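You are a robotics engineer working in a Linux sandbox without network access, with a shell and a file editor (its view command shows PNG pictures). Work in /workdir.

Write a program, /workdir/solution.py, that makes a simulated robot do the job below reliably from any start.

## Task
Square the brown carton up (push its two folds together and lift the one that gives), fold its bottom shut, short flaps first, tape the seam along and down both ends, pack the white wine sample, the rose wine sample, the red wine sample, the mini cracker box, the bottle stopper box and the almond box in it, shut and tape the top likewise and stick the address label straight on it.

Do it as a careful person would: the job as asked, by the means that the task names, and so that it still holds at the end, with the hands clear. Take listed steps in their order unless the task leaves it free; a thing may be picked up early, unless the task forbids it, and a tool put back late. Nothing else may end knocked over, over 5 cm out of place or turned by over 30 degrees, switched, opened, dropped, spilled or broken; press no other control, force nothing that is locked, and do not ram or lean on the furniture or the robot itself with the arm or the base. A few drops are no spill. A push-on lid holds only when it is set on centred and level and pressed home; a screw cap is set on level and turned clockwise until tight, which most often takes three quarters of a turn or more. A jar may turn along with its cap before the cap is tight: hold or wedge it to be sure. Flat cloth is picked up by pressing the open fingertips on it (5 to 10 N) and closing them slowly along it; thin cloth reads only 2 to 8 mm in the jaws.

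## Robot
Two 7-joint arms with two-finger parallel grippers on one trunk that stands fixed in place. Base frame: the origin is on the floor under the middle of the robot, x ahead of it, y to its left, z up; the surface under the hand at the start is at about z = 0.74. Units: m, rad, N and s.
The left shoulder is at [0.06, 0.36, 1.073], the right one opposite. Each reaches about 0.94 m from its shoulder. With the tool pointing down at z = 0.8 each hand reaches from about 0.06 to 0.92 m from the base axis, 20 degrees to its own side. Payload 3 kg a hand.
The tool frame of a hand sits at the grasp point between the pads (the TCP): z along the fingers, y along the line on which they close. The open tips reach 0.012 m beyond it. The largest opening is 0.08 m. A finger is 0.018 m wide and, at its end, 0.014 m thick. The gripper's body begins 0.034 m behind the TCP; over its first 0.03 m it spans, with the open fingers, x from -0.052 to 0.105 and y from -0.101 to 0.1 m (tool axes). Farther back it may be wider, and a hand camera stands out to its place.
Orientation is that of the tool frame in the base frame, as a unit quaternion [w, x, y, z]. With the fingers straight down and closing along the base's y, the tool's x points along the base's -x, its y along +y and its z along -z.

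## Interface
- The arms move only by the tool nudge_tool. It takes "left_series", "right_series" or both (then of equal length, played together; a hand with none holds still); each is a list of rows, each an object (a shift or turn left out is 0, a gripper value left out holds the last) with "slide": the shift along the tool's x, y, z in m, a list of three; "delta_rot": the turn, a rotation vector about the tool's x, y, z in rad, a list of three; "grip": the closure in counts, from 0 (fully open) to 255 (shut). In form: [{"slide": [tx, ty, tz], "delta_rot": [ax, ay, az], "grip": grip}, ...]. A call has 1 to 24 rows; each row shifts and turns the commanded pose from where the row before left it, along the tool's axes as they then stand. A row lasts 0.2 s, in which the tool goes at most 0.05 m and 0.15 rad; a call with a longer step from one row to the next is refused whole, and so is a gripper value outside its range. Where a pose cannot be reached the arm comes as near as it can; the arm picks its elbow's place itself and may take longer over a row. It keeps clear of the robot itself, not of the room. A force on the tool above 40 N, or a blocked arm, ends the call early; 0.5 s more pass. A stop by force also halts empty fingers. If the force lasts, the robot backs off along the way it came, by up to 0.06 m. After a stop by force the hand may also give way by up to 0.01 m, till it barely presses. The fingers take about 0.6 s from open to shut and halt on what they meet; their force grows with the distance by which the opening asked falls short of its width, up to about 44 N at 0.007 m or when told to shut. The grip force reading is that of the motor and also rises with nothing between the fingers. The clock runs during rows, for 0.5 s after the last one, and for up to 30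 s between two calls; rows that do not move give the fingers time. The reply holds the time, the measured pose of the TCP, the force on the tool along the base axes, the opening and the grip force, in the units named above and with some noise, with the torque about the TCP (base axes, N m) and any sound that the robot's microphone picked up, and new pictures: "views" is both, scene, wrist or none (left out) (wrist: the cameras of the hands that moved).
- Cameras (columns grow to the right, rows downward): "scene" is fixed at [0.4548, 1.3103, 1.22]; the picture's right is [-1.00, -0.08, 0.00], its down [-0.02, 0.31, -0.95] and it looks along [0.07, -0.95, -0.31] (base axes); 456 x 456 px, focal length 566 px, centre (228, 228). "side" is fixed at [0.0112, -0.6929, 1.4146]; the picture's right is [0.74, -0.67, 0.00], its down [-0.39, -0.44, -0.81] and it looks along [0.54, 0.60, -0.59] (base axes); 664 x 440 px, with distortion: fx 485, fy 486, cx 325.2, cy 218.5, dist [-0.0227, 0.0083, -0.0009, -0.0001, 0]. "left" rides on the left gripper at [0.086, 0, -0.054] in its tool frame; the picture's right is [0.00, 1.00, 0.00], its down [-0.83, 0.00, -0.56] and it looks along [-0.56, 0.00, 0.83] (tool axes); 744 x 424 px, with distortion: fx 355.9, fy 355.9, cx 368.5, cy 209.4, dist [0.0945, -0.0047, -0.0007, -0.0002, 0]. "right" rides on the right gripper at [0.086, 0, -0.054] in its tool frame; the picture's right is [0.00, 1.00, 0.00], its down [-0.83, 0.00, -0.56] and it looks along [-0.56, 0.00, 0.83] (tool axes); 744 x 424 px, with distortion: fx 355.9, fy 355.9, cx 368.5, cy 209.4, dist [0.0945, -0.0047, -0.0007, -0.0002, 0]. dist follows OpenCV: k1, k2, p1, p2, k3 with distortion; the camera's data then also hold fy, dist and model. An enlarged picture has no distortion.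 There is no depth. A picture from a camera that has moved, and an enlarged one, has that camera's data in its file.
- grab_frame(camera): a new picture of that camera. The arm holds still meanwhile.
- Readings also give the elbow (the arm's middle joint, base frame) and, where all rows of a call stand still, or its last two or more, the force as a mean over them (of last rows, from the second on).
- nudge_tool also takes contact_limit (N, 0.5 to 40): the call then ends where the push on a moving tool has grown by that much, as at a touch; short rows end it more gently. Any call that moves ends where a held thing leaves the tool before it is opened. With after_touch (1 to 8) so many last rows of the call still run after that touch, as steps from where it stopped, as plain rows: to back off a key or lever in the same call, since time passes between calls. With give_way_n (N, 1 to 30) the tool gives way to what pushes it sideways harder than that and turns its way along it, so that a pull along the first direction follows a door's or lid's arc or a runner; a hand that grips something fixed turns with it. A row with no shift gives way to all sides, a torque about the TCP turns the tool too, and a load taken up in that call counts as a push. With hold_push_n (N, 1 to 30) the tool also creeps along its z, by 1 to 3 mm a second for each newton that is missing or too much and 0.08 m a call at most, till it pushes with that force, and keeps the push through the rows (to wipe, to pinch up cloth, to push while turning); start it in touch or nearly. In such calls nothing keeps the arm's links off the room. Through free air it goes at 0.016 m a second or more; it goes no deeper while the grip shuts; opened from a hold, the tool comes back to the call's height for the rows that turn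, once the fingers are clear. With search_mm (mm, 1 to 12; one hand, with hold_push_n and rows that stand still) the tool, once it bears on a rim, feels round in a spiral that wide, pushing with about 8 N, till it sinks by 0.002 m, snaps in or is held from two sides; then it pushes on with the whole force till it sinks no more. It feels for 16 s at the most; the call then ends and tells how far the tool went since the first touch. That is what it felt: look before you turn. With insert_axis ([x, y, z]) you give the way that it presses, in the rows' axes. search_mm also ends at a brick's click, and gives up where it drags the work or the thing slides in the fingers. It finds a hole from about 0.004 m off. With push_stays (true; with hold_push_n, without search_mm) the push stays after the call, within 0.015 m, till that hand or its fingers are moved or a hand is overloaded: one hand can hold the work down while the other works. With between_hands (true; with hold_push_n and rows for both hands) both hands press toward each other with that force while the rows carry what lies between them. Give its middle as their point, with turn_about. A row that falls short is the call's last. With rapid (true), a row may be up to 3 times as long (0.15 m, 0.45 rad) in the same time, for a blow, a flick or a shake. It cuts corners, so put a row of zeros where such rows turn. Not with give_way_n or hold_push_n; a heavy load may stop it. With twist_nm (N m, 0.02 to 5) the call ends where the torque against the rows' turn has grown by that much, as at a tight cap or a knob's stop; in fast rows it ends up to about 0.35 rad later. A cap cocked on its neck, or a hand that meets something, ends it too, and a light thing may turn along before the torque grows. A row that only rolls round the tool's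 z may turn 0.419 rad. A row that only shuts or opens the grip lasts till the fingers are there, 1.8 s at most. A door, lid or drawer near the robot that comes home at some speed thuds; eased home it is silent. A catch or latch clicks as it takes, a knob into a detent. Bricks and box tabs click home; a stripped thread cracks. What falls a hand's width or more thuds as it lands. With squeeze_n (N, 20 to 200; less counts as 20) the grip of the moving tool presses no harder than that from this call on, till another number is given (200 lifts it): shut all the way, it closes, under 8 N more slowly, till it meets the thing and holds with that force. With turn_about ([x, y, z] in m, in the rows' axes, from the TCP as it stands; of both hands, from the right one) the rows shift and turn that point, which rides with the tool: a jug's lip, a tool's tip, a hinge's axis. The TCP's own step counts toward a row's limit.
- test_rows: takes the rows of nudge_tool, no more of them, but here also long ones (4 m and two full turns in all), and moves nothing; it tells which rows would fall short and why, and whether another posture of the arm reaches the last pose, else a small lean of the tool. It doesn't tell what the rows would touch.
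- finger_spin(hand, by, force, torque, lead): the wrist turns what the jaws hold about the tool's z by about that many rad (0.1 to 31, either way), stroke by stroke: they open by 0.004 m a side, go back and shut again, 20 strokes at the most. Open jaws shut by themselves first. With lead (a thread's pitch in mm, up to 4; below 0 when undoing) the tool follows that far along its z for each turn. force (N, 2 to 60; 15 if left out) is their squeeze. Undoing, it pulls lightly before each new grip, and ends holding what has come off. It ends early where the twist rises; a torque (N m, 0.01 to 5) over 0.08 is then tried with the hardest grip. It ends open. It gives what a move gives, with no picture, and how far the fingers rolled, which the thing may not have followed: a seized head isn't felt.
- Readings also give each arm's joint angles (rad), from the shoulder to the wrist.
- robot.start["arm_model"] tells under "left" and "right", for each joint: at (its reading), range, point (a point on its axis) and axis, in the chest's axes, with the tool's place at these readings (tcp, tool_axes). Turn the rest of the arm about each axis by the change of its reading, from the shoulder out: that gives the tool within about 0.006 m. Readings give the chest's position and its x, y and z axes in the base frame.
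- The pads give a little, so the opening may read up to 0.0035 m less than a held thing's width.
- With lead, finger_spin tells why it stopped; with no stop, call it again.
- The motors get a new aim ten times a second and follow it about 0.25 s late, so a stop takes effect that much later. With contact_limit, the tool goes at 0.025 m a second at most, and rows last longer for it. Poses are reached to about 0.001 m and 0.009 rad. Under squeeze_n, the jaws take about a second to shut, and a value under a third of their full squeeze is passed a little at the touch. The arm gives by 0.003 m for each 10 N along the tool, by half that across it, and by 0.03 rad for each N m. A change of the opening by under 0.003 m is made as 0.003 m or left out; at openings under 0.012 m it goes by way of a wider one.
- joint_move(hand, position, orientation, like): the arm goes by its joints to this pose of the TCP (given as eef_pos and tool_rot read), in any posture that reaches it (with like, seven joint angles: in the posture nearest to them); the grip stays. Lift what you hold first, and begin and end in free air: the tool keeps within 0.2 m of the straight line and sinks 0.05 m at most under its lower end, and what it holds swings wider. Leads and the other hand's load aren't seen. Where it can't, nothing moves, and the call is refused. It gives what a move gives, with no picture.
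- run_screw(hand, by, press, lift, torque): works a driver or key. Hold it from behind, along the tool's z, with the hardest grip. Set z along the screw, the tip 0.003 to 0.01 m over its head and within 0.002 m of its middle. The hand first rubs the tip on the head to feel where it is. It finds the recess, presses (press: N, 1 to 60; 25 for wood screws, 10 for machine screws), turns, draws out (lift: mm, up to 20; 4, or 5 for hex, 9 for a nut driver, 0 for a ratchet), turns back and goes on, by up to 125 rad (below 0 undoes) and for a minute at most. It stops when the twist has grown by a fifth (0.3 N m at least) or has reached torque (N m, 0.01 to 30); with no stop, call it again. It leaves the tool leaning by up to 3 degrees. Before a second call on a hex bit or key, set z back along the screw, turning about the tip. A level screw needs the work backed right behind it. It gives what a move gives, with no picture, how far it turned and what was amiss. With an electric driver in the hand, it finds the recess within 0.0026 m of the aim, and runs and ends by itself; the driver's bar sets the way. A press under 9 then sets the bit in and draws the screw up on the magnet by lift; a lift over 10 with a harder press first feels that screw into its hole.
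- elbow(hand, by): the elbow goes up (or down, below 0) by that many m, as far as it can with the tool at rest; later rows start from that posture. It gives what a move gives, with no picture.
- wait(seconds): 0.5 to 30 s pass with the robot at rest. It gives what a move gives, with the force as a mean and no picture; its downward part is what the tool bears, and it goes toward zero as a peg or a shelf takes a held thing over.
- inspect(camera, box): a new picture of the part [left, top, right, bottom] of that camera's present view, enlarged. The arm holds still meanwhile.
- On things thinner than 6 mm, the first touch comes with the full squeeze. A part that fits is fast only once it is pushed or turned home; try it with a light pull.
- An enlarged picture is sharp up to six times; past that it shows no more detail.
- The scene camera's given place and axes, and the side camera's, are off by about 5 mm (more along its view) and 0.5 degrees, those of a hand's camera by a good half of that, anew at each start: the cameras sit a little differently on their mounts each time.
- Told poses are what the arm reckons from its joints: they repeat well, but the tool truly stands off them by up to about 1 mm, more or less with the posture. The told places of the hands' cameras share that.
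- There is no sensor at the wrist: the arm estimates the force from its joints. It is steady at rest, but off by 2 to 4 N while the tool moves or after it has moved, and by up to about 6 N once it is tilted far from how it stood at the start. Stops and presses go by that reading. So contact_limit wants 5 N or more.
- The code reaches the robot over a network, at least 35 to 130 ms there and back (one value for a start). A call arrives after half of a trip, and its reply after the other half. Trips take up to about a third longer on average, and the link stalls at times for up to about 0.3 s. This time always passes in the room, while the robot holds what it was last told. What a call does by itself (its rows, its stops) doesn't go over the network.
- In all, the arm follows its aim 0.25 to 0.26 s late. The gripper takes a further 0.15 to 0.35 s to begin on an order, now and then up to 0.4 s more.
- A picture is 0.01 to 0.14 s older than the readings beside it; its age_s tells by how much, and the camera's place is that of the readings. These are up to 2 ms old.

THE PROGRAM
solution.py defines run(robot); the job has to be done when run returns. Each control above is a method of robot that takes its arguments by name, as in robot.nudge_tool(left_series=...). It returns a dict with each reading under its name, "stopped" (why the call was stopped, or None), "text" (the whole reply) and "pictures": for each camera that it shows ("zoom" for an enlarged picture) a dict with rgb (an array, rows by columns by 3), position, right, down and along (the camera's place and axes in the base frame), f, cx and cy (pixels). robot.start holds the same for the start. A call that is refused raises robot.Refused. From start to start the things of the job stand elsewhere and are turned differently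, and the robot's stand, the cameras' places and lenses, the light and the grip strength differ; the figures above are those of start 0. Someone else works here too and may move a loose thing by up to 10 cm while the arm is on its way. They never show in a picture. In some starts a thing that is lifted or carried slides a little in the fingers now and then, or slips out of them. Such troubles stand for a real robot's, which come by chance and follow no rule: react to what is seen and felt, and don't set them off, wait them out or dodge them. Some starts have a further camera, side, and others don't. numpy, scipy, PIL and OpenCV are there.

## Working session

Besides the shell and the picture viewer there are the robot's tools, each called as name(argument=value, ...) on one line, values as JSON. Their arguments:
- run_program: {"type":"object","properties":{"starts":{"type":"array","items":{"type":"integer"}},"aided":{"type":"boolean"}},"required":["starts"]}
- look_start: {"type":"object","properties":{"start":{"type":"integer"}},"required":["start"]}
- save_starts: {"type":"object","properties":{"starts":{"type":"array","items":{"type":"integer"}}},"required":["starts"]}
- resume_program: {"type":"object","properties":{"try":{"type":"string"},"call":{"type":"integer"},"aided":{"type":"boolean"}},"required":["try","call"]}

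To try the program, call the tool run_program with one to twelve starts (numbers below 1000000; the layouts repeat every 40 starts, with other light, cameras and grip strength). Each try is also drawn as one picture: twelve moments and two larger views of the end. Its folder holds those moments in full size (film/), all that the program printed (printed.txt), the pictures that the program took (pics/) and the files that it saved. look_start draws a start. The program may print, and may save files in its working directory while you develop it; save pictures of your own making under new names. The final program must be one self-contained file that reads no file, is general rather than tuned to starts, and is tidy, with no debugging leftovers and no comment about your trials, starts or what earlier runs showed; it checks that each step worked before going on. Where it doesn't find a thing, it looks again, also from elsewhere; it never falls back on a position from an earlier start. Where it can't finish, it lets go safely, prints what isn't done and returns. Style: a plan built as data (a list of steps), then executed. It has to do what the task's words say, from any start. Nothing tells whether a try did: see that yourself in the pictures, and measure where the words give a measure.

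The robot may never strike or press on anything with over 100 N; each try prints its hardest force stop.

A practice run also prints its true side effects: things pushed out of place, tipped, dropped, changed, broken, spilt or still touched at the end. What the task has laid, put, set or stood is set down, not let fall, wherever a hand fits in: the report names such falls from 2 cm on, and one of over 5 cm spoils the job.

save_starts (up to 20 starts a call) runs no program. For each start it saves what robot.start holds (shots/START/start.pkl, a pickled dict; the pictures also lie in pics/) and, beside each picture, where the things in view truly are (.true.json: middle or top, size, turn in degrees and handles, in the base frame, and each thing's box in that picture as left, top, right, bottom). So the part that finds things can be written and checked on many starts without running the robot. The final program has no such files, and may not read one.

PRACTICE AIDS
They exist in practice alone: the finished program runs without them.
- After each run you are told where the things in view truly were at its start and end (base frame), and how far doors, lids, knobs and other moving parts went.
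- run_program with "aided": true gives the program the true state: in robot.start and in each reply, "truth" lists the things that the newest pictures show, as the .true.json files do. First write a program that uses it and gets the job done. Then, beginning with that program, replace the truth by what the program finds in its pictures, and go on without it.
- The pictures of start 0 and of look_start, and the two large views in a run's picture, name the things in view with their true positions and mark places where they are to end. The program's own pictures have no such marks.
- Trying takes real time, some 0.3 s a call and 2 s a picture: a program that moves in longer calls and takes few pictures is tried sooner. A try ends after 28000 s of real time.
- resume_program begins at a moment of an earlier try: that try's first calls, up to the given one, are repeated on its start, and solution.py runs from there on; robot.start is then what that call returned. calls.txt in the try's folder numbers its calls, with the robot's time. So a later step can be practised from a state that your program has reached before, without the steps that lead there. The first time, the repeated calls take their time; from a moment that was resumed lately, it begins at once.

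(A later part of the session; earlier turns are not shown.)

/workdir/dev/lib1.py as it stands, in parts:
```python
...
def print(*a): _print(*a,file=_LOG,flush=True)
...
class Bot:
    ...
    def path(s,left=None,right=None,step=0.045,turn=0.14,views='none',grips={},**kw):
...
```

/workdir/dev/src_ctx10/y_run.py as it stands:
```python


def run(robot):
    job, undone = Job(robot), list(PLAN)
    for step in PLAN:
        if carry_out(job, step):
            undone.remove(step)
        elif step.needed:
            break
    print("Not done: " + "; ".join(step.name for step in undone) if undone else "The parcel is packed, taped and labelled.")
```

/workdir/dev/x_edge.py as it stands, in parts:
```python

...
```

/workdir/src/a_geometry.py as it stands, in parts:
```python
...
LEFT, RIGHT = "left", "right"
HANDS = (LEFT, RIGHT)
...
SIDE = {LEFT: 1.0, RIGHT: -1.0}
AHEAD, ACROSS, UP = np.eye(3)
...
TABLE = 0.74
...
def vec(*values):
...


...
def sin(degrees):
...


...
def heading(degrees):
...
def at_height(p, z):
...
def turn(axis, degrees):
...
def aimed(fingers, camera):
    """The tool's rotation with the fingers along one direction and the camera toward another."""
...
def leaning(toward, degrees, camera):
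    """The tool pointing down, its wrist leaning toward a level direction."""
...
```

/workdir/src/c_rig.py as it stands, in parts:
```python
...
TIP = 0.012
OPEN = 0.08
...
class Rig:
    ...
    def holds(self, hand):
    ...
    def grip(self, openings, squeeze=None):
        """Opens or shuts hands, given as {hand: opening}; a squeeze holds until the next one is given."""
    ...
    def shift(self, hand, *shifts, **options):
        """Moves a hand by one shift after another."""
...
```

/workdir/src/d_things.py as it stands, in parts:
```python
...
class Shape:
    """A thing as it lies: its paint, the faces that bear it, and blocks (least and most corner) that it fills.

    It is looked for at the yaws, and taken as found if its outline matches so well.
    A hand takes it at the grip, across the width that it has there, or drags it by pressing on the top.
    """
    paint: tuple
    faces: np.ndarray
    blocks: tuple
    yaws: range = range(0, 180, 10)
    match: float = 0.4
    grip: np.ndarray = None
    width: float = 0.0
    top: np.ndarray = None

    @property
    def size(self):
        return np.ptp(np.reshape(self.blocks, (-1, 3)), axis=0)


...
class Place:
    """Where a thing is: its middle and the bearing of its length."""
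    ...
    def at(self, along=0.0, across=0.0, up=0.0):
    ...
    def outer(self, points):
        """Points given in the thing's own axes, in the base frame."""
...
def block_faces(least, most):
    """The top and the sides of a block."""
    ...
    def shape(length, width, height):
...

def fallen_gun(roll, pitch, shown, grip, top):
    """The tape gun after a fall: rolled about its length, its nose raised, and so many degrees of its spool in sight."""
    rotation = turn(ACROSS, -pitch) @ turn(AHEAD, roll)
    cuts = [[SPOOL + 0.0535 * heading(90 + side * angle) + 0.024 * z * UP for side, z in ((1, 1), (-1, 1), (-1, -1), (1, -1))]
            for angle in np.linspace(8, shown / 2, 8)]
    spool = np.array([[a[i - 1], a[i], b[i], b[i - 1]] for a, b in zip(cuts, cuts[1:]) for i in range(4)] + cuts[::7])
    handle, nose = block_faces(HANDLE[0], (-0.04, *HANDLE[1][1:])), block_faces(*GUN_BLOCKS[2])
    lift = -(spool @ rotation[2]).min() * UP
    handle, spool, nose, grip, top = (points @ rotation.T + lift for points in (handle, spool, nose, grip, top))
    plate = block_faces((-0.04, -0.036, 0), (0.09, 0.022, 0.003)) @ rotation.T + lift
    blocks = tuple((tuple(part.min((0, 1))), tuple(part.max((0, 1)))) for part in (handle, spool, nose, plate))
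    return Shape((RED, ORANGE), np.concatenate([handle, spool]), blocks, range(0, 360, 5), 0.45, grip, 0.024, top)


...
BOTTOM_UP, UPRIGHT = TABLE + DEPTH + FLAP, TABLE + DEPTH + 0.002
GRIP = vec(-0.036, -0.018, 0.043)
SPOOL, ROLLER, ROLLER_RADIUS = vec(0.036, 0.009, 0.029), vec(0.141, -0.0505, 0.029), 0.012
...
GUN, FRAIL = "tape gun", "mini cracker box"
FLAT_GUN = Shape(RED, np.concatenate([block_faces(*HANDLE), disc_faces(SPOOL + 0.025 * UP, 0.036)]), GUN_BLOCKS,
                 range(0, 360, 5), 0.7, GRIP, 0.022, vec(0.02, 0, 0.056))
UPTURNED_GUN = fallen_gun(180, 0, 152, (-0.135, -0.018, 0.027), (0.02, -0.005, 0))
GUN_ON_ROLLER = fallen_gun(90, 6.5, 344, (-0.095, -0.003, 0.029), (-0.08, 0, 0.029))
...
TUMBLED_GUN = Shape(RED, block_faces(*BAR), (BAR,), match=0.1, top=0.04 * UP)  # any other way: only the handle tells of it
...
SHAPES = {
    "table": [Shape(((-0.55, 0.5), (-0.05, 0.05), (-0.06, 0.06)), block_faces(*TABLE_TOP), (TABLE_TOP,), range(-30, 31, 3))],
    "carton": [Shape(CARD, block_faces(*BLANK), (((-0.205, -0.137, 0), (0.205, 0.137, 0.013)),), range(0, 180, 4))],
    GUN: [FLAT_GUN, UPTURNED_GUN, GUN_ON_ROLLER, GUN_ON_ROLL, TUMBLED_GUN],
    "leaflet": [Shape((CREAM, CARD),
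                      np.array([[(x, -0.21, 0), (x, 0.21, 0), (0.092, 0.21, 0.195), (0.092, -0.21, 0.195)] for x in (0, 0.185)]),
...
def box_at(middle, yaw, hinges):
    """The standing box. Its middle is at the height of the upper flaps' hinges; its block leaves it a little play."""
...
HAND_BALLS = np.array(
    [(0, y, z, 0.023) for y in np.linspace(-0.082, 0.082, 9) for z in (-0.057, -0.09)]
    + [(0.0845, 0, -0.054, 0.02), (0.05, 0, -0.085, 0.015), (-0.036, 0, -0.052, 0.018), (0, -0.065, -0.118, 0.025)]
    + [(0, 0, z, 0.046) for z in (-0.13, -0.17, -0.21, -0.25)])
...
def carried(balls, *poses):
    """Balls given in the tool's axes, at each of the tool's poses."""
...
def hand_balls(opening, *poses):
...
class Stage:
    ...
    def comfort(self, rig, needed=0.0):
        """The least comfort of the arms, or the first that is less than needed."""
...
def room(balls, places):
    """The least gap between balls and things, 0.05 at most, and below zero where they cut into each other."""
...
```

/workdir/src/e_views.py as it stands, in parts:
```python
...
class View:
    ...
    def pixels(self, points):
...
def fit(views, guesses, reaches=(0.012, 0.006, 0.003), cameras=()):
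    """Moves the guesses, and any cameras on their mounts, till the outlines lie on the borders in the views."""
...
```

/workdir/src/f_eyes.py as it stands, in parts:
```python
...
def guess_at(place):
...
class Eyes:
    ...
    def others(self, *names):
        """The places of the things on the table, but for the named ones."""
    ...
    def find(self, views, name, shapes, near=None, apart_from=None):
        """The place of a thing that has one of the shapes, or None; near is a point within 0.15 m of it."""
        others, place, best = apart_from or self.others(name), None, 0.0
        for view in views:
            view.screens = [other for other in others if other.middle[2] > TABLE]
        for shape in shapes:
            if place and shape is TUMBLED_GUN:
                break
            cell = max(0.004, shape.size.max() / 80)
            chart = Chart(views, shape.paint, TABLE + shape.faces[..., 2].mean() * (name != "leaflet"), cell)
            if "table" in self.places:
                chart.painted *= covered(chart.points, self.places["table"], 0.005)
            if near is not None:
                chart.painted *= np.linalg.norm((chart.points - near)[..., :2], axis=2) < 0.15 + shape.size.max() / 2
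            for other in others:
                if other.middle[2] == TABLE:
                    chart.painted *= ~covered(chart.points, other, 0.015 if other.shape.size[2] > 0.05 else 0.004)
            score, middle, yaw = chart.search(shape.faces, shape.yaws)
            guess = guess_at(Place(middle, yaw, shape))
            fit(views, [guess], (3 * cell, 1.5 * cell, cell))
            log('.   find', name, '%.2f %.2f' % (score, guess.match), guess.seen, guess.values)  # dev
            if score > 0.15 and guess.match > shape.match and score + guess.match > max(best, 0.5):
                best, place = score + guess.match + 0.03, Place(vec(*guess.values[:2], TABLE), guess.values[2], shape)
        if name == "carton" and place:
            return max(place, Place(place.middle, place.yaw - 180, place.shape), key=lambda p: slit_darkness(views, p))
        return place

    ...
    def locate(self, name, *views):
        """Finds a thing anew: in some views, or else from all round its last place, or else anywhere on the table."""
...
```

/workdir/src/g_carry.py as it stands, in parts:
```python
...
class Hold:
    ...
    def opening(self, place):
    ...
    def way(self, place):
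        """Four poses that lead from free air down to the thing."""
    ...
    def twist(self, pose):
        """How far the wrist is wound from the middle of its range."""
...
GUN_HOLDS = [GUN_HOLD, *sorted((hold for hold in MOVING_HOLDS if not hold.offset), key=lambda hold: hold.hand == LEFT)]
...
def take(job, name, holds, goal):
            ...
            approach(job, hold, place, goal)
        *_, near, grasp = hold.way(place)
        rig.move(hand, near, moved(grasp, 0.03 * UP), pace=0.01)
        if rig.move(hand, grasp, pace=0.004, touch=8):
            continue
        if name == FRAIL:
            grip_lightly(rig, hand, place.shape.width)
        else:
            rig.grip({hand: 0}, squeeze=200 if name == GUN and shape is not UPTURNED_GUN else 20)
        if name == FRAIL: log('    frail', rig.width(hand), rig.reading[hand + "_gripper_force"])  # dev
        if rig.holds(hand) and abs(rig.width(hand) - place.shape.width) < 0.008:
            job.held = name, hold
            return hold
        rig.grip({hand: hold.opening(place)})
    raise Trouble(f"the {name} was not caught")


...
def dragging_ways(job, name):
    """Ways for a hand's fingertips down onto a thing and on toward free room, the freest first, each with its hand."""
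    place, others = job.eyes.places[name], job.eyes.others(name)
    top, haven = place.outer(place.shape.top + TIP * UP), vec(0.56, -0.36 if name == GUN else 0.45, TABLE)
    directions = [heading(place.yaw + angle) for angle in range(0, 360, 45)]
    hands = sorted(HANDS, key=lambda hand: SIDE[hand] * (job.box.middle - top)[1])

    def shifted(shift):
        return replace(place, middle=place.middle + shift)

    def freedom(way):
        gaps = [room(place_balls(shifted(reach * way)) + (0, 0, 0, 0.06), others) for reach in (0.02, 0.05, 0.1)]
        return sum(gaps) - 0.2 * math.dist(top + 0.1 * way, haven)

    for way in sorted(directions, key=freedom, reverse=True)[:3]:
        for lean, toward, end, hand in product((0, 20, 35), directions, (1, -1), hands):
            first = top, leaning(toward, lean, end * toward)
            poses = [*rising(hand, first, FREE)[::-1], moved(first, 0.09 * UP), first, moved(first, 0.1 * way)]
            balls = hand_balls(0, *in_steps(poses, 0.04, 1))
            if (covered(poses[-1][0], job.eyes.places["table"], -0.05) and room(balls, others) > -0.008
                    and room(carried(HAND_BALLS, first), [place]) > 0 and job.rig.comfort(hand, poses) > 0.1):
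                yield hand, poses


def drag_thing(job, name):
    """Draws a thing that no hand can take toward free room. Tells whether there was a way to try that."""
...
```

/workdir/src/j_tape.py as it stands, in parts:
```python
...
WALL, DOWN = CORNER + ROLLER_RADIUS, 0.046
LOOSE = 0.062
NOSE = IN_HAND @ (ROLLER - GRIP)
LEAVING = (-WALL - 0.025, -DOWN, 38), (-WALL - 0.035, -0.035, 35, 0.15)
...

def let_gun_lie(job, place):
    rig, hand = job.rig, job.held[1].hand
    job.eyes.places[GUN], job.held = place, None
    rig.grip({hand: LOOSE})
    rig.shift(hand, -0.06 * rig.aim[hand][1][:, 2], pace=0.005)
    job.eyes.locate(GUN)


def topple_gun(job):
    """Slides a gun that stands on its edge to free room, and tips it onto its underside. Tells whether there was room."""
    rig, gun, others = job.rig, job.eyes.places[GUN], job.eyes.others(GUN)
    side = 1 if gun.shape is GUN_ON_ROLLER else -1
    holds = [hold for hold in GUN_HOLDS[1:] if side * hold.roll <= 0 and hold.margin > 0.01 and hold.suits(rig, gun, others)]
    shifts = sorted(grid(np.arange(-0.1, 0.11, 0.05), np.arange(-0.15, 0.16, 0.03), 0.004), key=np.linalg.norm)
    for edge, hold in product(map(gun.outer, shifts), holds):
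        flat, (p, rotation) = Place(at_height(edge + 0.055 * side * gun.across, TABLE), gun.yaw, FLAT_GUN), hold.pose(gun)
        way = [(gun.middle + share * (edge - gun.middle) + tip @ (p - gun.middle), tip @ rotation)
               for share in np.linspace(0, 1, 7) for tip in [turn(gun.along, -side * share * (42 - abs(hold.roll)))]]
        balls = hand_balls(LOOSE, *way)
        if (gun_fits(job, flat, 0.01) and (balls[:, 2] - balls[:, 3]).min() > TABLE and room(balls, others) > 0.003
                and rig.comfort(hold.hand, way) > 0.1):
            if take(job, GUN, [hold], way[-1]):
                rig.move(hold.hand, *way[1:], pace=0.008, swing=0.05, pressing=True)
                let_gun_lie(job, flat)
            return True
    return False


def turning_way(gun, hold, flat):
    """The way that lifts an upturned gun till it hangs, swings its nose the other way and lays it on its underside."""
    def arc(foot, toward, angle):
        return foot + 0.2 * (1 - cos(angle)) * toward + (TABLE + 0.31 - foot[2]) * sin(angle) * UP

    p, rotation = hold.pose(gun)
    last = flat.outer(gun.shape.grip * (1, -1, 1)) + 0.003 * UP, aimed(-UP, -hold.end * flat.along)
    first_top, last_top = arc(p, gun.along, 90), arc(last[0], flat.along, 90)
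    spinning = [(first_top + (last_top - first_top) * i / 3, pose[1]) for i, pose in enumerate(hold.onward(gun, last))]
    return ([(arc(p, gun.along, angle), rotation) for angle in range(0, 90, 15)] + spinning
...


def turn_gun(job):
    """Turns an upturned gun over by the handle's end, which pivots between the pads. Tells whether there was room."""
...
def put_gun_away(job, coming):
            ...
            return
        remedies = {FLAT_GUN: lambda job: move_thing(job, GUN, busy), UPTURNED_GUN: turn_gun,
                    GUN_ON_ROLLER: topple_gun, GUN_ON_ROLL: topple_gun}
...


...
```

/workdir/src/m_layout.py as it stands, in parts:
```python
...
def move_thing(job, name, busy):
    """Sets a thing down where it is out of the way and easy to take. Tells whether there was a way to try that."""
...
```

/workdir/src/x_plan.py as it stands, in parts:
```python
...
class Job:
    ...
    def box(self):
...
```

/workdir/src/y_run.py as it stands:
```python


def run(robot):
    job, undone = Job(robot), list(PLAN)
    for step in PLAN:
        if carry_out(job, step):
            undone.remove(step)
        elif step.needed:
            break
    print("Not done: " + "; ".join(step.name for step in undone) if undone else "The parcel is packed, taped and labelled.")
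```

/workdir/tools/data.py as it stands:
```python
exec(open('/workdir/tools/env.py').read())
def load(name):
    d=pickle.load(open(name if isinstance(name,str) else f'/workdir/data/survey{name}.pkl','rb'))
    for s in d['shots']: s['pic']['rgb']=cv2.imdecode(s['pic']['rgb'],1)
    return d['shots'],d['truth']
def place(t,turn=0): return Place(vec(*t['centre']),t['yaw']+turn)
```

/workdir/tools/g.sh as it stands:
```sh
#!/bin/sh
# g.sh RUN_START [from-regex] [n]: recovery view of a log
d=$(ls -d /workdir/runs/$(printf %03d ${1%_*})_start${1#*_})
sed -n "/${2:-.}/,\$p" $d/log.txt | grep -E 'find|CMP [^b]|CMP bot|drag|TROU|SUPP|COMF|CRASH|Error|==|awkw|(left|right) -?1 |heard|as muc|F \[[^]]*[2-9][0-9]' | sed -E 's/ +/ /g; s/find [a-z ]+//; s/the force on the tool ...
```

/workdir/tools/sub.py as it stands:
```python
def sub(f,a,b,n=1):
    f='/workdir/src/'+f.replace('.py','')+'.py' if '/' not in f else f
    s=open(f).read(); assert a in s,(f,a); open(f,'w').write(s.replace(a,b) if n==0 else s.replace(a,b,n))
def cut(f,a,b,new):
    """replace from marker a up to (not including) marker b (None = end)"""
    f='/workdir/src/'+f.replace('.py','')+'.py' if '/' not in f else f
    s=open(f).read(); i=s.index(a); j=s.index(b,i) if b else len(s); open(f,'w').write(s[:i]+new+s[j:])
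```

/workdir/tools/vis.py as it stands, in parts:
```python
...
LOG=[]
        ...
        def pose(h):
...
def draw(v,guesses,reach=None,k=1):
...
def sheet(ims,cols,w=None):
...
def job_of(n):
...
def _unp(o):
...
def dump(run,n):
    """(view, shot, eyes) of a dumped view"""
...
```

```bash
cd /workdir; W=125 sh tools/g.sh 76_9 . 50
```

```text
.23/.45 .43/.34 .27/.18 .27/.20 .68/.64  CMP tape gun [0.476 0.049] 8 err [-95 11] 8.0 tilt 128 shape4
 drag tape gun right [0.476 0.0489 0.792 ] [ 0.4898 -0.0502 0.792 ] [ 0.3455 0.4579 -0.8192]
.27/.21 .28/.25 .48/.59 .47/.66  CMP tape gun [ 0.566 -0.023] 341 err [ -8 -28] -1.1 tilt 90 shape3
TROUBLE the tape gun cannot be got at @put_gun_away:1691
TROUBLE the tape gun cannot be got at @put_gun_away:1691
TROUBLE the tape gun cannot be got at @put_gun_away:1691
TROUBLE the tape gun cannot be got at @put_gun_away:1691
== EDGE -62
```

```bash
cd /workdir; cat > /tmp/t2.py <<'E'
exec(open('/workdir/tools/vis.py').read())
st=pickle.load(open('/workdir/runs/076_start9/state_t1.pkl','rb')); j=job_of(9); e=j.eyes; e.places=_unp(st['eyes']['places'])
g=e.places[GUN]; others=e.others(GUN); print(g.middle,g.yaw,j.box.middle,g.shape.top,g.shape.grip)
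for h in [hold for hold in GUN_HOLDS[1:] if hold.roll>=0 and hold.end<0 and hold.margin > 0.01 and hold.hand==RIGHT][:4]:
    b=hand_balls(h.opening(g),*h.way(g))
    print(h.roll,h.pitch,'%.0f %.3f %.3f %.3f'%(h.twist(h.pose(g)),(b[:,2]-b[:,3]).min()-TABLE,room(b,[g]),room(b,others)), j.rig.comfort(RIGHT,h.way(g)))
def take(job,name,holds,goal): print('   take',holds[0],goal[0]); return None
print(topple_gun(j)); print([(h,w[-1][0]) for h,w in dragging_ways(j,GUN)][:1])
top=g.outer(g.shape.top+TIP*UP); print([round(room(carried(HAND_BALLS,(top,aimed(-UP,heading(g.yaw+a)))),[g]),3) for a in range(0,360,45)])
E
python3 /tmp/t2.py
```

```text
[ 0.566 -0.023  0.74 ] 340.9142060708734 [0.54  0.171 0.843] [-0.085  0.029  0.047] [-0.1    0.029  0.029]
0 0 -107 0.017 0.003 -0.064 0.45
0 15 -107 0.015 -0.011 -0.060 0.45
0 -15 -107 0.015 -0.002 -0.071 0.45
15 0 -107 0.007 -0.002 -0.047 0.45
False
[]
[np.float64(-0.013), np.float64(-0.017), np.float64(-0.013), np.float64(-0.009), np.float64(0.008), np.float64(-0.017), np.float64(-0.013), np.float64(0.011)]
```

```bash
cd /workdir; cat > /tmp/e1.py <<'E'
exec(open('/workdir/tools/sub.py').read())
cut('j_tape','def let_gun_lie','def turning_way','')
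sub('j_tape','LOOSE = 0.062\n','')
sub('j_tape','''                let_gun_lie(job, flat)
''','''                job.eyes.places[GUN], job.held = flat, None
                rig.grip({hand: OPEN})
                rig.shift(hand, -0.06 * rig.aim[hand][1][:, 2], pace=0.005)
                job.eyes.locate(GUN)
''')
cut('j_tape','        remedies = ','            break','''        if not (gun.shape is FLAT_GUN and move_thing(job, GUN, busy) or gun.shape is UPTURNED_GUN and turn_gun(job)
                or drag_thing(job, GUN)):
''')
sub('g_carry','squeeze=200 if name == GUN and shape is not UPTURNED_GUN else 20','squeeze=200 if shape is FLAT_GUN else 20')
sub('d_things','def fallen_gun(roll, pitch, shown, grip, top):','def fallen_gun(roll, pitch, shown, top):')
sub('d_things','for points in (handle, spool, nose, grip, top))','for points in (handle, spool, nose, HANDLE_END, top))')
sub('d_things','GRIP = vec(-0.036, -0.018, 0.043)','GRIP, HANDLE_END = vec(-0.036, -0.018, 0.043), vec(-0.135, -0.018, 0.027)')
cut('d_things','UPTURNED_GUN = ','BAR =','''UPTURNED_GUN = fallen_gun(180, 0, 152, (0.02, -0.005, 0))
GUN_ON_ROLLER = fallen_gun(90, 6.5, 344, (0.042, 0.065, 0.018))
GUN_ON_ROLL = fallen_gun(-90, 21, 344, (0.055, -0.044, 0.018))
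''')
sub('g_carry','''        return sum(gaps) - 0.2 * math.dist(top + 0.1 * way, haven)

    for way in sorted(directions, key=freedom, reverse=True)[:3]:
        for lean, toward, end, hand in product((0, 20, 35), directions, (1, -1), hands):
            first = top, leaning(toward, lean, end * toward)
''','''        return sum(gaps) - 0.2 * math.dist(top + 0.1 * way, haven) + 0.06 * underside * way @ place.across

    for way in sorted(directions[2::4] if underside else directions, key=freedom, reverse=True)[:3]:
        for hand, lean, toward, camera in product(hands, (0, 20, 35), directions, directions):
            first = top, leaning(toward, lean, camera)
''')
sub('g_carry','''    hands = sorted(HANDS, key=lambda hand: SIDE[hand] * (job.box''','''    underside = {GUN_ON_ROLLER: 1, GUN_ON_ROLL: -1}.get(place.shape, 0)  # a gun on its edge is drawn over onto it
    hands = sorted(HANDS, key=lambda hand: SIDE[hand] * (job.box''')
E
python3 /tmp/e1.py; cat > /tmp/t2.py <<'E'
exec(open('/workdir/tools/vis.py').read())
st=pickle.load(open('/workdir/runs/076_start9/state_t1.pkl','rb')); j=job_of(9); e=j.eyes; e.places=_unp(st['eyes']['places'])
g=e.places[GUN]
for H in (UPRIGHT,BOTTOM_UP):
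  for sh in (GUN_ON_ROLL,GUN_ON_ROLLER):
    e.places['carton']=box_at(j.box.middle,j.box.yaw,H); e.places[GUN]=Place(g.at(0,.058*(sh is GUN_ON_ROLLER)),g.yaw,sh); t=time.time()
    h,w=next(dragging_ways(j,GUN),(0,0)); print(h,w and (w[-1][0]-w[-2][0],w[-1][1][:,2]),'%.1f'%(time.time()-t))
E
python3 /tmp/t2.py; python3 tools/build.py 75_9 t2 gun2 -l label -x dev/x_edge.py
```

```text
right (array([-0.033, -0.095,  0.   ]), array([ 0.323, -0.112, -0.94 ])) 0.2
right (array([-0.033, -0.095,  0.   ]), array([-0.,  0., -1.])) 0.1
right (array([-0.033, -0.095,  0.   ]), array([ 0.323, -0.112, -0.94 ])) 0.2
right (array([-0.033, -0.095,  0.   ]), array([-0.,  0., -1.])) 0.1
try 075_start9 call 479 (dt 0.00)
```

resume_program(try="075_start9", call=479, aided=true)

```text
start 9: the program ran to its end; ended at 1551 s after 256 calls; force stops 0; side effects: parcel crackers broken; parcel crackers was dropped, not set down; mini cracker box was let fall 27 cm into its place; picture: runs/077_start9/film.png
truly, at the start (base frame, m): brown carton middle [0.528, 0.136, 0.742], turned 7.0 degrees; white wine sample middle [0.4, 0.369, 0.758], turned -16.0 degrees; brown carton inside top [0.534, 0.091, 0.828], turned 7.0 degrees; rose wine sample middle [0.321, 0.309, 0.758], turned -77.0 degrees; red wine sample middle [0.682, 0.426, 0.758], turned 26.0 degrees; mini cracker box middle [0.432, 0.499, 0.757], turned 139.0 degrees; bottle stopper box middle [0.525, 0.414, 0.756], turned -51.0 degrees; almond box middle [0.625, 0.523, 0.755], turned -81.0 degrees; address label middle [0.758, -0.317, 0.815], turned -82.0 degrees; brown carton left bottom flap middle [0.504, 0.042, 0.749], turned to 0.0 degrees (shut 90.0, open 0.0); brown carton front bottom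 flap middle [0.54, 0.043, 0.742], turned to 0.0 degrees (shut 90.0, open 0.0); brown carton left wall middle [0.494, 0.131, 0.749], turned to 2.0 degrees (shut 90.0, open 0.0); red tape gun middle [0.633, -0.173, 0.769], turned 6.0 degrees; brown carton back bottom flap middle [0.708, 0.063, 0.752], turned to 0.0 degrees (shut 90.0, open 0.0); brown carton left top flap middle [0.483, 0.221, 0.749], turned to 0.0 degrees (shut 90.0, open 0.0); brown carton front top flap middle [0.517, 0.229, 0.742], turned to 0.0 degrees (shut 90.0, open 0.0)
truly, at the end (base frame, m): brown carton middle [0.539, 0.264, 0.792], turned 1.0 degrees; address label middle [0.758, -0.317, 0.815], turned -82.0 degrees; brown carton front top flap middle [0.539, 0.221, 0.843], turned to 90.3 degrees (shut 90.0, open 0.0); brown carton left top flap middle [0.461, 0.177, 0.839], turned to 90.0 degrees (shut 90.0, open 0.0); brown carton left wall middle [0.418, 0.176, 0.792], turned to 89.8 degrees (shut 90.0, open 0.0)
truly, parts that move: brown carton left bottom flap turns from 90 (shut) to 0 (open) degrees: 0 at the start, 0 to 0 on the way, 0 at the end; brown carton front bottom flap turns from 90 (shut) to 0 (open) degrees: 0 at the start, 0 to 0 on the way, 0 at the end; brown carton left wall turns from 90 (shut) to 0 (open) degrees: 2 at the start, 2 to 89.8 on the way, 89.8 at the end; brown carton back bottom flap turns from 90 (shut) to 0 (open) degrees: 0 at the start, 0 to 90 on the way, 90 at the end; brown carton left top flap turns from 90 (shut) to 0 (open) degrees: 0 at the start, 0 to 90 on the way, 90 at the end; brown carton front top flap turns from 90 (shut) to 0 (open) degrees: 0 at the start, 0 to 90.3 on the way, 90.3 at the end; brown carton back top flap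 turns from 90 (shut) to 0 (open) degrees: 90.2 at the start, 90.2 to 90.2 on the way, 90.2 at the end; brown carton right top flap turns from 90 (shut) to 0 (open) degrees: 90 at the start, 90 to 90 on the way, 90 at the end
```

```bash
cd /workdir; W=125 sh tools/g.sh 77_9 . 50
```

```text
.23/.45 .42/.34 .26/.18 .27/.20 .67/.64  CMP tape gun [0.477 0.049] 8 err [-94 11] 8.1 tilt 128 shape4
 drag tape gun right [0.4768 0.0489 0.792 ] [ 0.4908 -0.0501 0.792 ] [ 0.3448 0.4584 -0.8192]
.25/.45 .55/.76 .37/.23 .35/.29  CMP tape gun [0.585 0.034] 1 err [ 4 -4] 0.2 tilt 175 shape1
 drag tape gun right [0.6048 0.0395 0.805 ] [ 0.6769 -0.0297 0.805 ] [ 0.2367 0.2469 -0.9397]
.24/.24 .56/.63 .31/.22 .32/.22  CMP tape gun [ 0.652 -0.026] 0 err [ 2 -5] 1.2 tilt 174 shape1
 drag tape gun right [ 0.6722 -0.0208 0.805 ] [ 0.6016 -0.0917 0.805 ] [-0. -0. -1.]
.22/.13 .51/.59 .28/.15 .29/.16  CMP tape gun [ 0.581 -0.067] 356 err [ 3 -3] 0.2 tilt 176 shape1
 tape gun right 1 0 0 0 0.011
.15/.47 .26/.32 .10/.33 .09/.11 .56/.80 .24/.14 .53/.54 .30/.14 .31/.15  CMP tape gun [ 0.578 -0.055] 356 err [ 3 -4] 0.8 til
 drag tape gun right [ 0.5983 -0.0515 0.805 ] [ 0.5226 -0.1168 0.805 ] [-0. 0. -1.]
.24/.14 .47/.58 .30/.18 .30/.19  CMP tape gun [ 0.498 -0.106] 354 err [ 1 -1] 0.6 tilt 176 shape1
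 tape gun right 1 0 0 0 0.011
.11/.44 .19/.28 .07/.30 .07/.16 .42/.75 .24/.14 .49/.62 .30/.15 .30/.18  CMP tape gun [ 0.5 -0.106] 354 err [ 3 -1] 1.4 tilt 
.76/.98 .33/.27 .51/.35 .50/.40  CMP tape gun [ 0.513 -0.073] 354 err [1 1] -0.4 
== EDGE -62
 tape gun right -1 0 0 0 0.014
.57/.00 .28/.27 .41/.43 .39/.37  CMP tape gun [ 0.514 -0.073] 353 err [2 1] -0.5 
.17/.15 .28/.26 .42/.25 .41/.29 .20/.20 .16/.15 .27/.13 .40/.22 .40/.28 .22/.20 .19/.13 .22/.13 .32/.23 .31/.23 .23/.20 SUPPR
== EDGE 58
 tape gun right -1 0 0 0 0.014
.41/.26 .30/.29 .34/.38 .36/.26 .53/.56 .17/.15 .28/.26 .42/.25 .41/.28 .20/.21 .16/.15 .27/.26 .40/.25 .40/.28 .21/.21 .19/.
```

```bash
cd /workdir; sed -n '/EDGE -62/,$p' runs/077_start9/log.txt | grep -E 'CMP|SUPP|TROU|drag|left the|heard|CRASH|Error' | sed -E 's/ +/ /g' | cut -c1-110 | head -14; sed -n '/EDGE -62/,$p' runs/077_start9/log.txt | grep find | sed -n '1,9p' | sed -E 's/ +/ /g;s/find tape gun//'
cat > /tmp/t2.py <<'E'
exec(open('/workdir/tools/vis.py').read())
import glob,os
t0=pickle.load(open('/workdir/runs/077_start9/state_t62.pkl','rb'))['clock']; ims=[]
for f in sorted(glob.glob('/workdir/runs/077_start9/view*.pkl')):
    n=int(os.path.basename(f)[4:7]); v,s,e=dump('077_start9',n)
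    if s['reading']['clock']>t0 and len(ims)<3: ims.append(draw(v,[])); t=s['truth']['red tape gun']; print(n,t['centre'],t['yaw'],t['tilt'])
sheet(ims,3,330)
E
python3 /tmp/t2.py
```

```text
 CMP tape gun [ 0.514 -0.073] 353 err [2 1] -0.5 
SUPPRESSED the tape gun is not to be seen clear_hands locate
CRASH Traceback (most recent call last):
.  0.57 1.00 231 [ 0.5145 -0.0727 353.4668]
.  0.28 0.27 409 [ 0.5797 -0.0824 7.362 ]
.  0.41 0.43 467 [ 0.5448 -0.0638 353.872 ]
.  0.39 0.37 410 [ 0.5567 -0.1274 352.9095]
.  0.17 0.15 444 [ 0.5676 -0.1199 -7.0967]
.  0.28 0.26 587 [ 0.4607 -0.1462 204.6762]
.  0.42 0.25 763 [ 0.4696 -0.1496 176.9027]
.  0.41 0.29 814 [ 0.4741 -0.0931 179.2929]
.  0.20 0.20 278 [ 0.5418 -0.127 7.9065]
39 [0.542, -0.116, 0.817] -177.0 90
40 [0.542, -0.116, 0.817] -177.0 90
41 [0.542, -0.116, 0.817] -177.0 90
```

View /workdir/view/a.png

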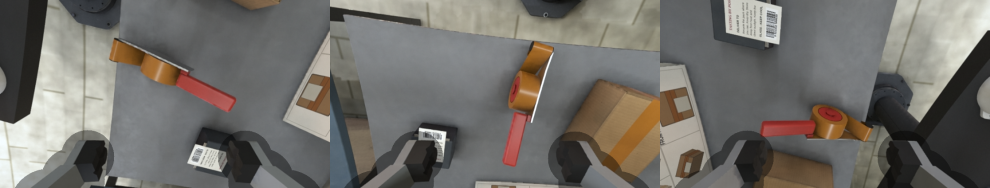

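```bash
cd /workdir; cat > /tmp/e1.py <<'E'
exec(open('/workdir/tools/sub.py').read())
cut('d_things','def fallen_gun','    rotation = turn(ACROSS, -pitch)','''def fallen_gun(roll, pitch, shown=344):
    """The tape gun after a fall: rolled about its length, its nose raised, and so many degrees of its spool in sight."""
''')
sub('d_things','''    handle, spool, nose, grip, top = (points @ rotation.T + lift for points in (handle, spool, nose, HANDLE_END, top))
    plate = block_faces((-0.04, -0.036, 0), (0.09, 0.022, 0.003)) @ rotation.T + lift
''','''    plate = block_faces((-0.04, -0.036, 0), (0.09, 0.022, 0.003))
    handle, spool, nose, plate, grip, hub = (points @ rotation.T + lift for points in
                                             (handle, spool, nose, plate, HANDLE_END, at_height(SPOOL, 0.018)))
''')
sub('d_things','blocks, range(0, 360, 5), 0.45, grip, 0.024, top)','''blocks, range(0, 360, 5), 0.42, grip, 0.024,
                 at_height(hub, spool[..., 2].max() + 0.003), round(sin(roll)))''')
cut('d_things','UPTURNED_GUN = ','BAR =','''UPTURNED_GUN = fallen_gun(180, 0, shown=152)
GUNS_ON_EDGE = [fallen_gun(90, 6.5), *(fallen_gun(-90, pitch) for pitch in range(21, -50, -12))]
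''')
sub('d_things','UPTURNED_GUN, GUN_ON_ROLLER, GUN_ON_ROLL, TUMBLED_GUN]','UPTURNED_GUN, *GUNS_ON_EDGE, TUMBLED_GUN]')
sub('d_things','''    top: np.ndarray = None
''','''    top: np.ndarray = None
    underside: int = 0
''')
sub('d_things','''by pressing on the top.
''','''by pressing on the top.
    If it stands on its edge, its underside faces left (1) or right (-1).
''')
sub('g_carry','''    underside = {GUN_ON_ROLLER: 1, GUN_ON_ROLL: -1}.get(place.shape, 0)  # a gun on its edge is drawn over onto it
''','')
sub('g_carry','0.06 * underside * way','0.06 * place.shape.underside * way')
sub('g_carry','if underside else','if place.shape.underside else')
sub('f_eyes','if place and shape is TUMBLED_GUN:','if best > 1.35 or (place and shape is TUMBLED_GUN):')
E
python3 /tmp/e1.py; cat > /tmp/t2.py <<'E'
exec(open('/workdir/tools/vis.py').read())
for run,ns in (('077_start9',range(39,43)),('076_start9',range(5,9)),('074_start12',range(26,30)),('075_start9',range(91,95))):
    D=[dump(run,n) for n in ns]; E=D[0][2]; LOG.clear(); t=time.time(); p=E.find([d[0] for d in D],GUN,SHAPES[GUN]); print(*[l[2].replace('0.','').replace(' ','/') for l in LOG],'%.1fs'%(time.time()-t),SHAPES[GUN].index(p.shape))
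    j=job_of(9); j.eyes=E; E.places[GUN]=p; h,w=next(dragging_ways(j,GUN),(0,0)); print('  ',h,w and (w[-2][0],w[-1][0]-w[-2][0],w[-1][1][:,2]))
for sh in GUNS_ON_EDGE:
    E.places[GUN]=Place(vec(.6,-.15,TABLE),0,sh); print(bool(next(dragging_ways(j,GUN),0)),end=' ')
E
python3 /tmp/t2.py
```

```text
Traceback (most recent call last):
  File "/tmp/t2.py", line 3, in <module>
    D=[dump(run,n) for n in ns]; E=D[0][2]; LOG.clear(); t=time.time(); p=E.find([d[0] for d in D],GUN,SHAPES[GUN]); print(*[l[2].replace('0.','').replace(' ','/') for l in LOG],'%.1fs'%(time.time()-t),SHAPES[GUN].index(p.shape))
                                                                                                                                                                                                                            ^^^^^^^
AttributeError: 'NoneType' object has no attribute 'shape'
```

```bash
cd /workdir; cat > /tmp/t3.py <<'E'
exec(open('/workdir/tools/vis.py').read())
D=[dump('077_start9',n) for n in range(39,43)]; E=D[0][2]; V=[d[0] for d in D]; p=E.find(V,GUN,SHAPES[GUN])
for l in LOG[5:9]: print(l[2:])
best=None
for pitch in range(-15,-56,-8):
    q=Place(vec(.542,-.116,TABLE),-177,fallen_gun(-90,pitch)); q.middle=q.at(0,-.029); h=guess_at(q); fit(V,[h],(.012,.006,.004)); print(pitch,h.values,'%.2f'%h.match)
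    if not best or h.match>best.match: best=h
ims=[]
for v in V:
    c=v.pixels(vec(.55,-.116,.83)).astype(int); ims.append(np.pad(draw(v,[best]),((170,170),(170,170),(0,0)))[c[1]:c[1]+340,c[0]:c[0]+340])
sheet(ims,4,230)
E
python3 /tmp/t3.py
```

```text
('0.44 0.31', 750, array([  0.472,  -0.089, 182.756]))
('0.47 0.36', 732, array([  0.469,  -0.09 , 181.695]))
('0.49 0.28', 694, array([  0.468,  -0.091, 176.109]))
('0.52 0.27', 610, array([  0.473,  -0.091, 171.485]))
-15 [   0.542   -0.086 -175.157] 0.45
-23 [   0.54    -0.087 -177.348] 0.67
-31 [   0.542   -0.088 -178.72 ] 0.57
-39 [   0.536   -0.089 -179.737] 0.45
-47 [   0.529   -0.085 -170.882] 0.43
-55 [   0.525   -0.084 -167.298] 0.32
```

View /workdir/view/a.png

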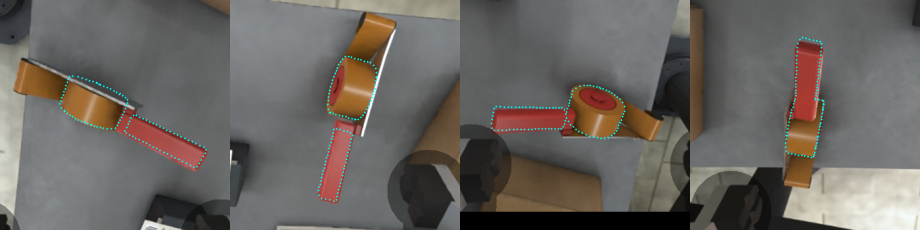

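```bash
cd /workdir; ls; wc -l src/*; cat /tmp/t2.py; cat /tmp/t3.py
```

```text
data
dev
pics
runs
shots
solution.py
src
start0
tools
view
   121 src/a_geometry.py
    85 src/b_arm.py
   153 src/c_rig.py
   246 src/d_things.py
   189 src/e_views.py
   291 src/f_eyes.py
   205 src/g_carry.py
   183 src/h_square.py
   105 src/i_flaps.py
   205 src/j_tape.py
   145 src/k_pack.py
   113 src/l_label.py
   124 src/m_layout.py
   113 src/x_plan.py
    10 src/y_run.py
   116 src/z_dev.py
  2404 total
exec(open('/workdir/tools/vis.py').read())
for run,ns in (('077_start9',range(39,43)),('076_start9',range(5,9)),('074_start12',range(26,30)),('075_start9',range(91,95))):
    D=[dump(run,n) for n in ns]; E=D[0][2]; LOG.clear(); t=time.time(); p=E.find([d[0] for d in D],GUN,SHAPES[GUN]); print(*[l[2].replace('0.','').replace(' ','/') for l in LOG],'%.1fs'%(time.time()-t),SHAPES[GUN].index(p.shape))
    j=job_of(9); j.eyes=E; E.places[GUN]=p; h,w=next(dragging_ways(j,GUN),(0,0)); print('  ',h,w and (w[-2][0],w[-1][0]-w[-2][0],w[-1][1][:,2]))
for sh in GUNS_ON_EDGE:
    E.places[GUN]=Place(vec(.6,-.15,TABLE),0,sh); print(bool(next(dragging_ways(j,GUN),0)),end=' ')
exec(open('/workdir/tools/vis.py').read())
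D=[dump('077_start9',n) for n in range(39,43)]; E=D[0][2]; V=[d[0] for d in D]; p=E.find(V,GUN,SHAPES[GUN])
for l in LOG[5:9]: print(l[2:])
best=None
for pitch in range(-15,-56,-8):
    q=Place(vec(.542,-.116,TABLE),-177,fallen_gun(-90,pitch)); q.middle=q.at(0,-.029); h=guess_at(q); fit(V,[h],(.012,.006,.004)); print(pitch,h.values,'%.2f'%h.match)
    if not best or h.match>best.match: best=h
ims=[]
for v in V:
    c=v.pixels(vec(.55,-.116,.83)).astype(int); ims.append(np.pad(draw(v,[best]),((170,170),(170,170),(0,0)))[c[1]:c[1]+340,c[0]:c[0]+340])
sheet(ims,4,230)
```

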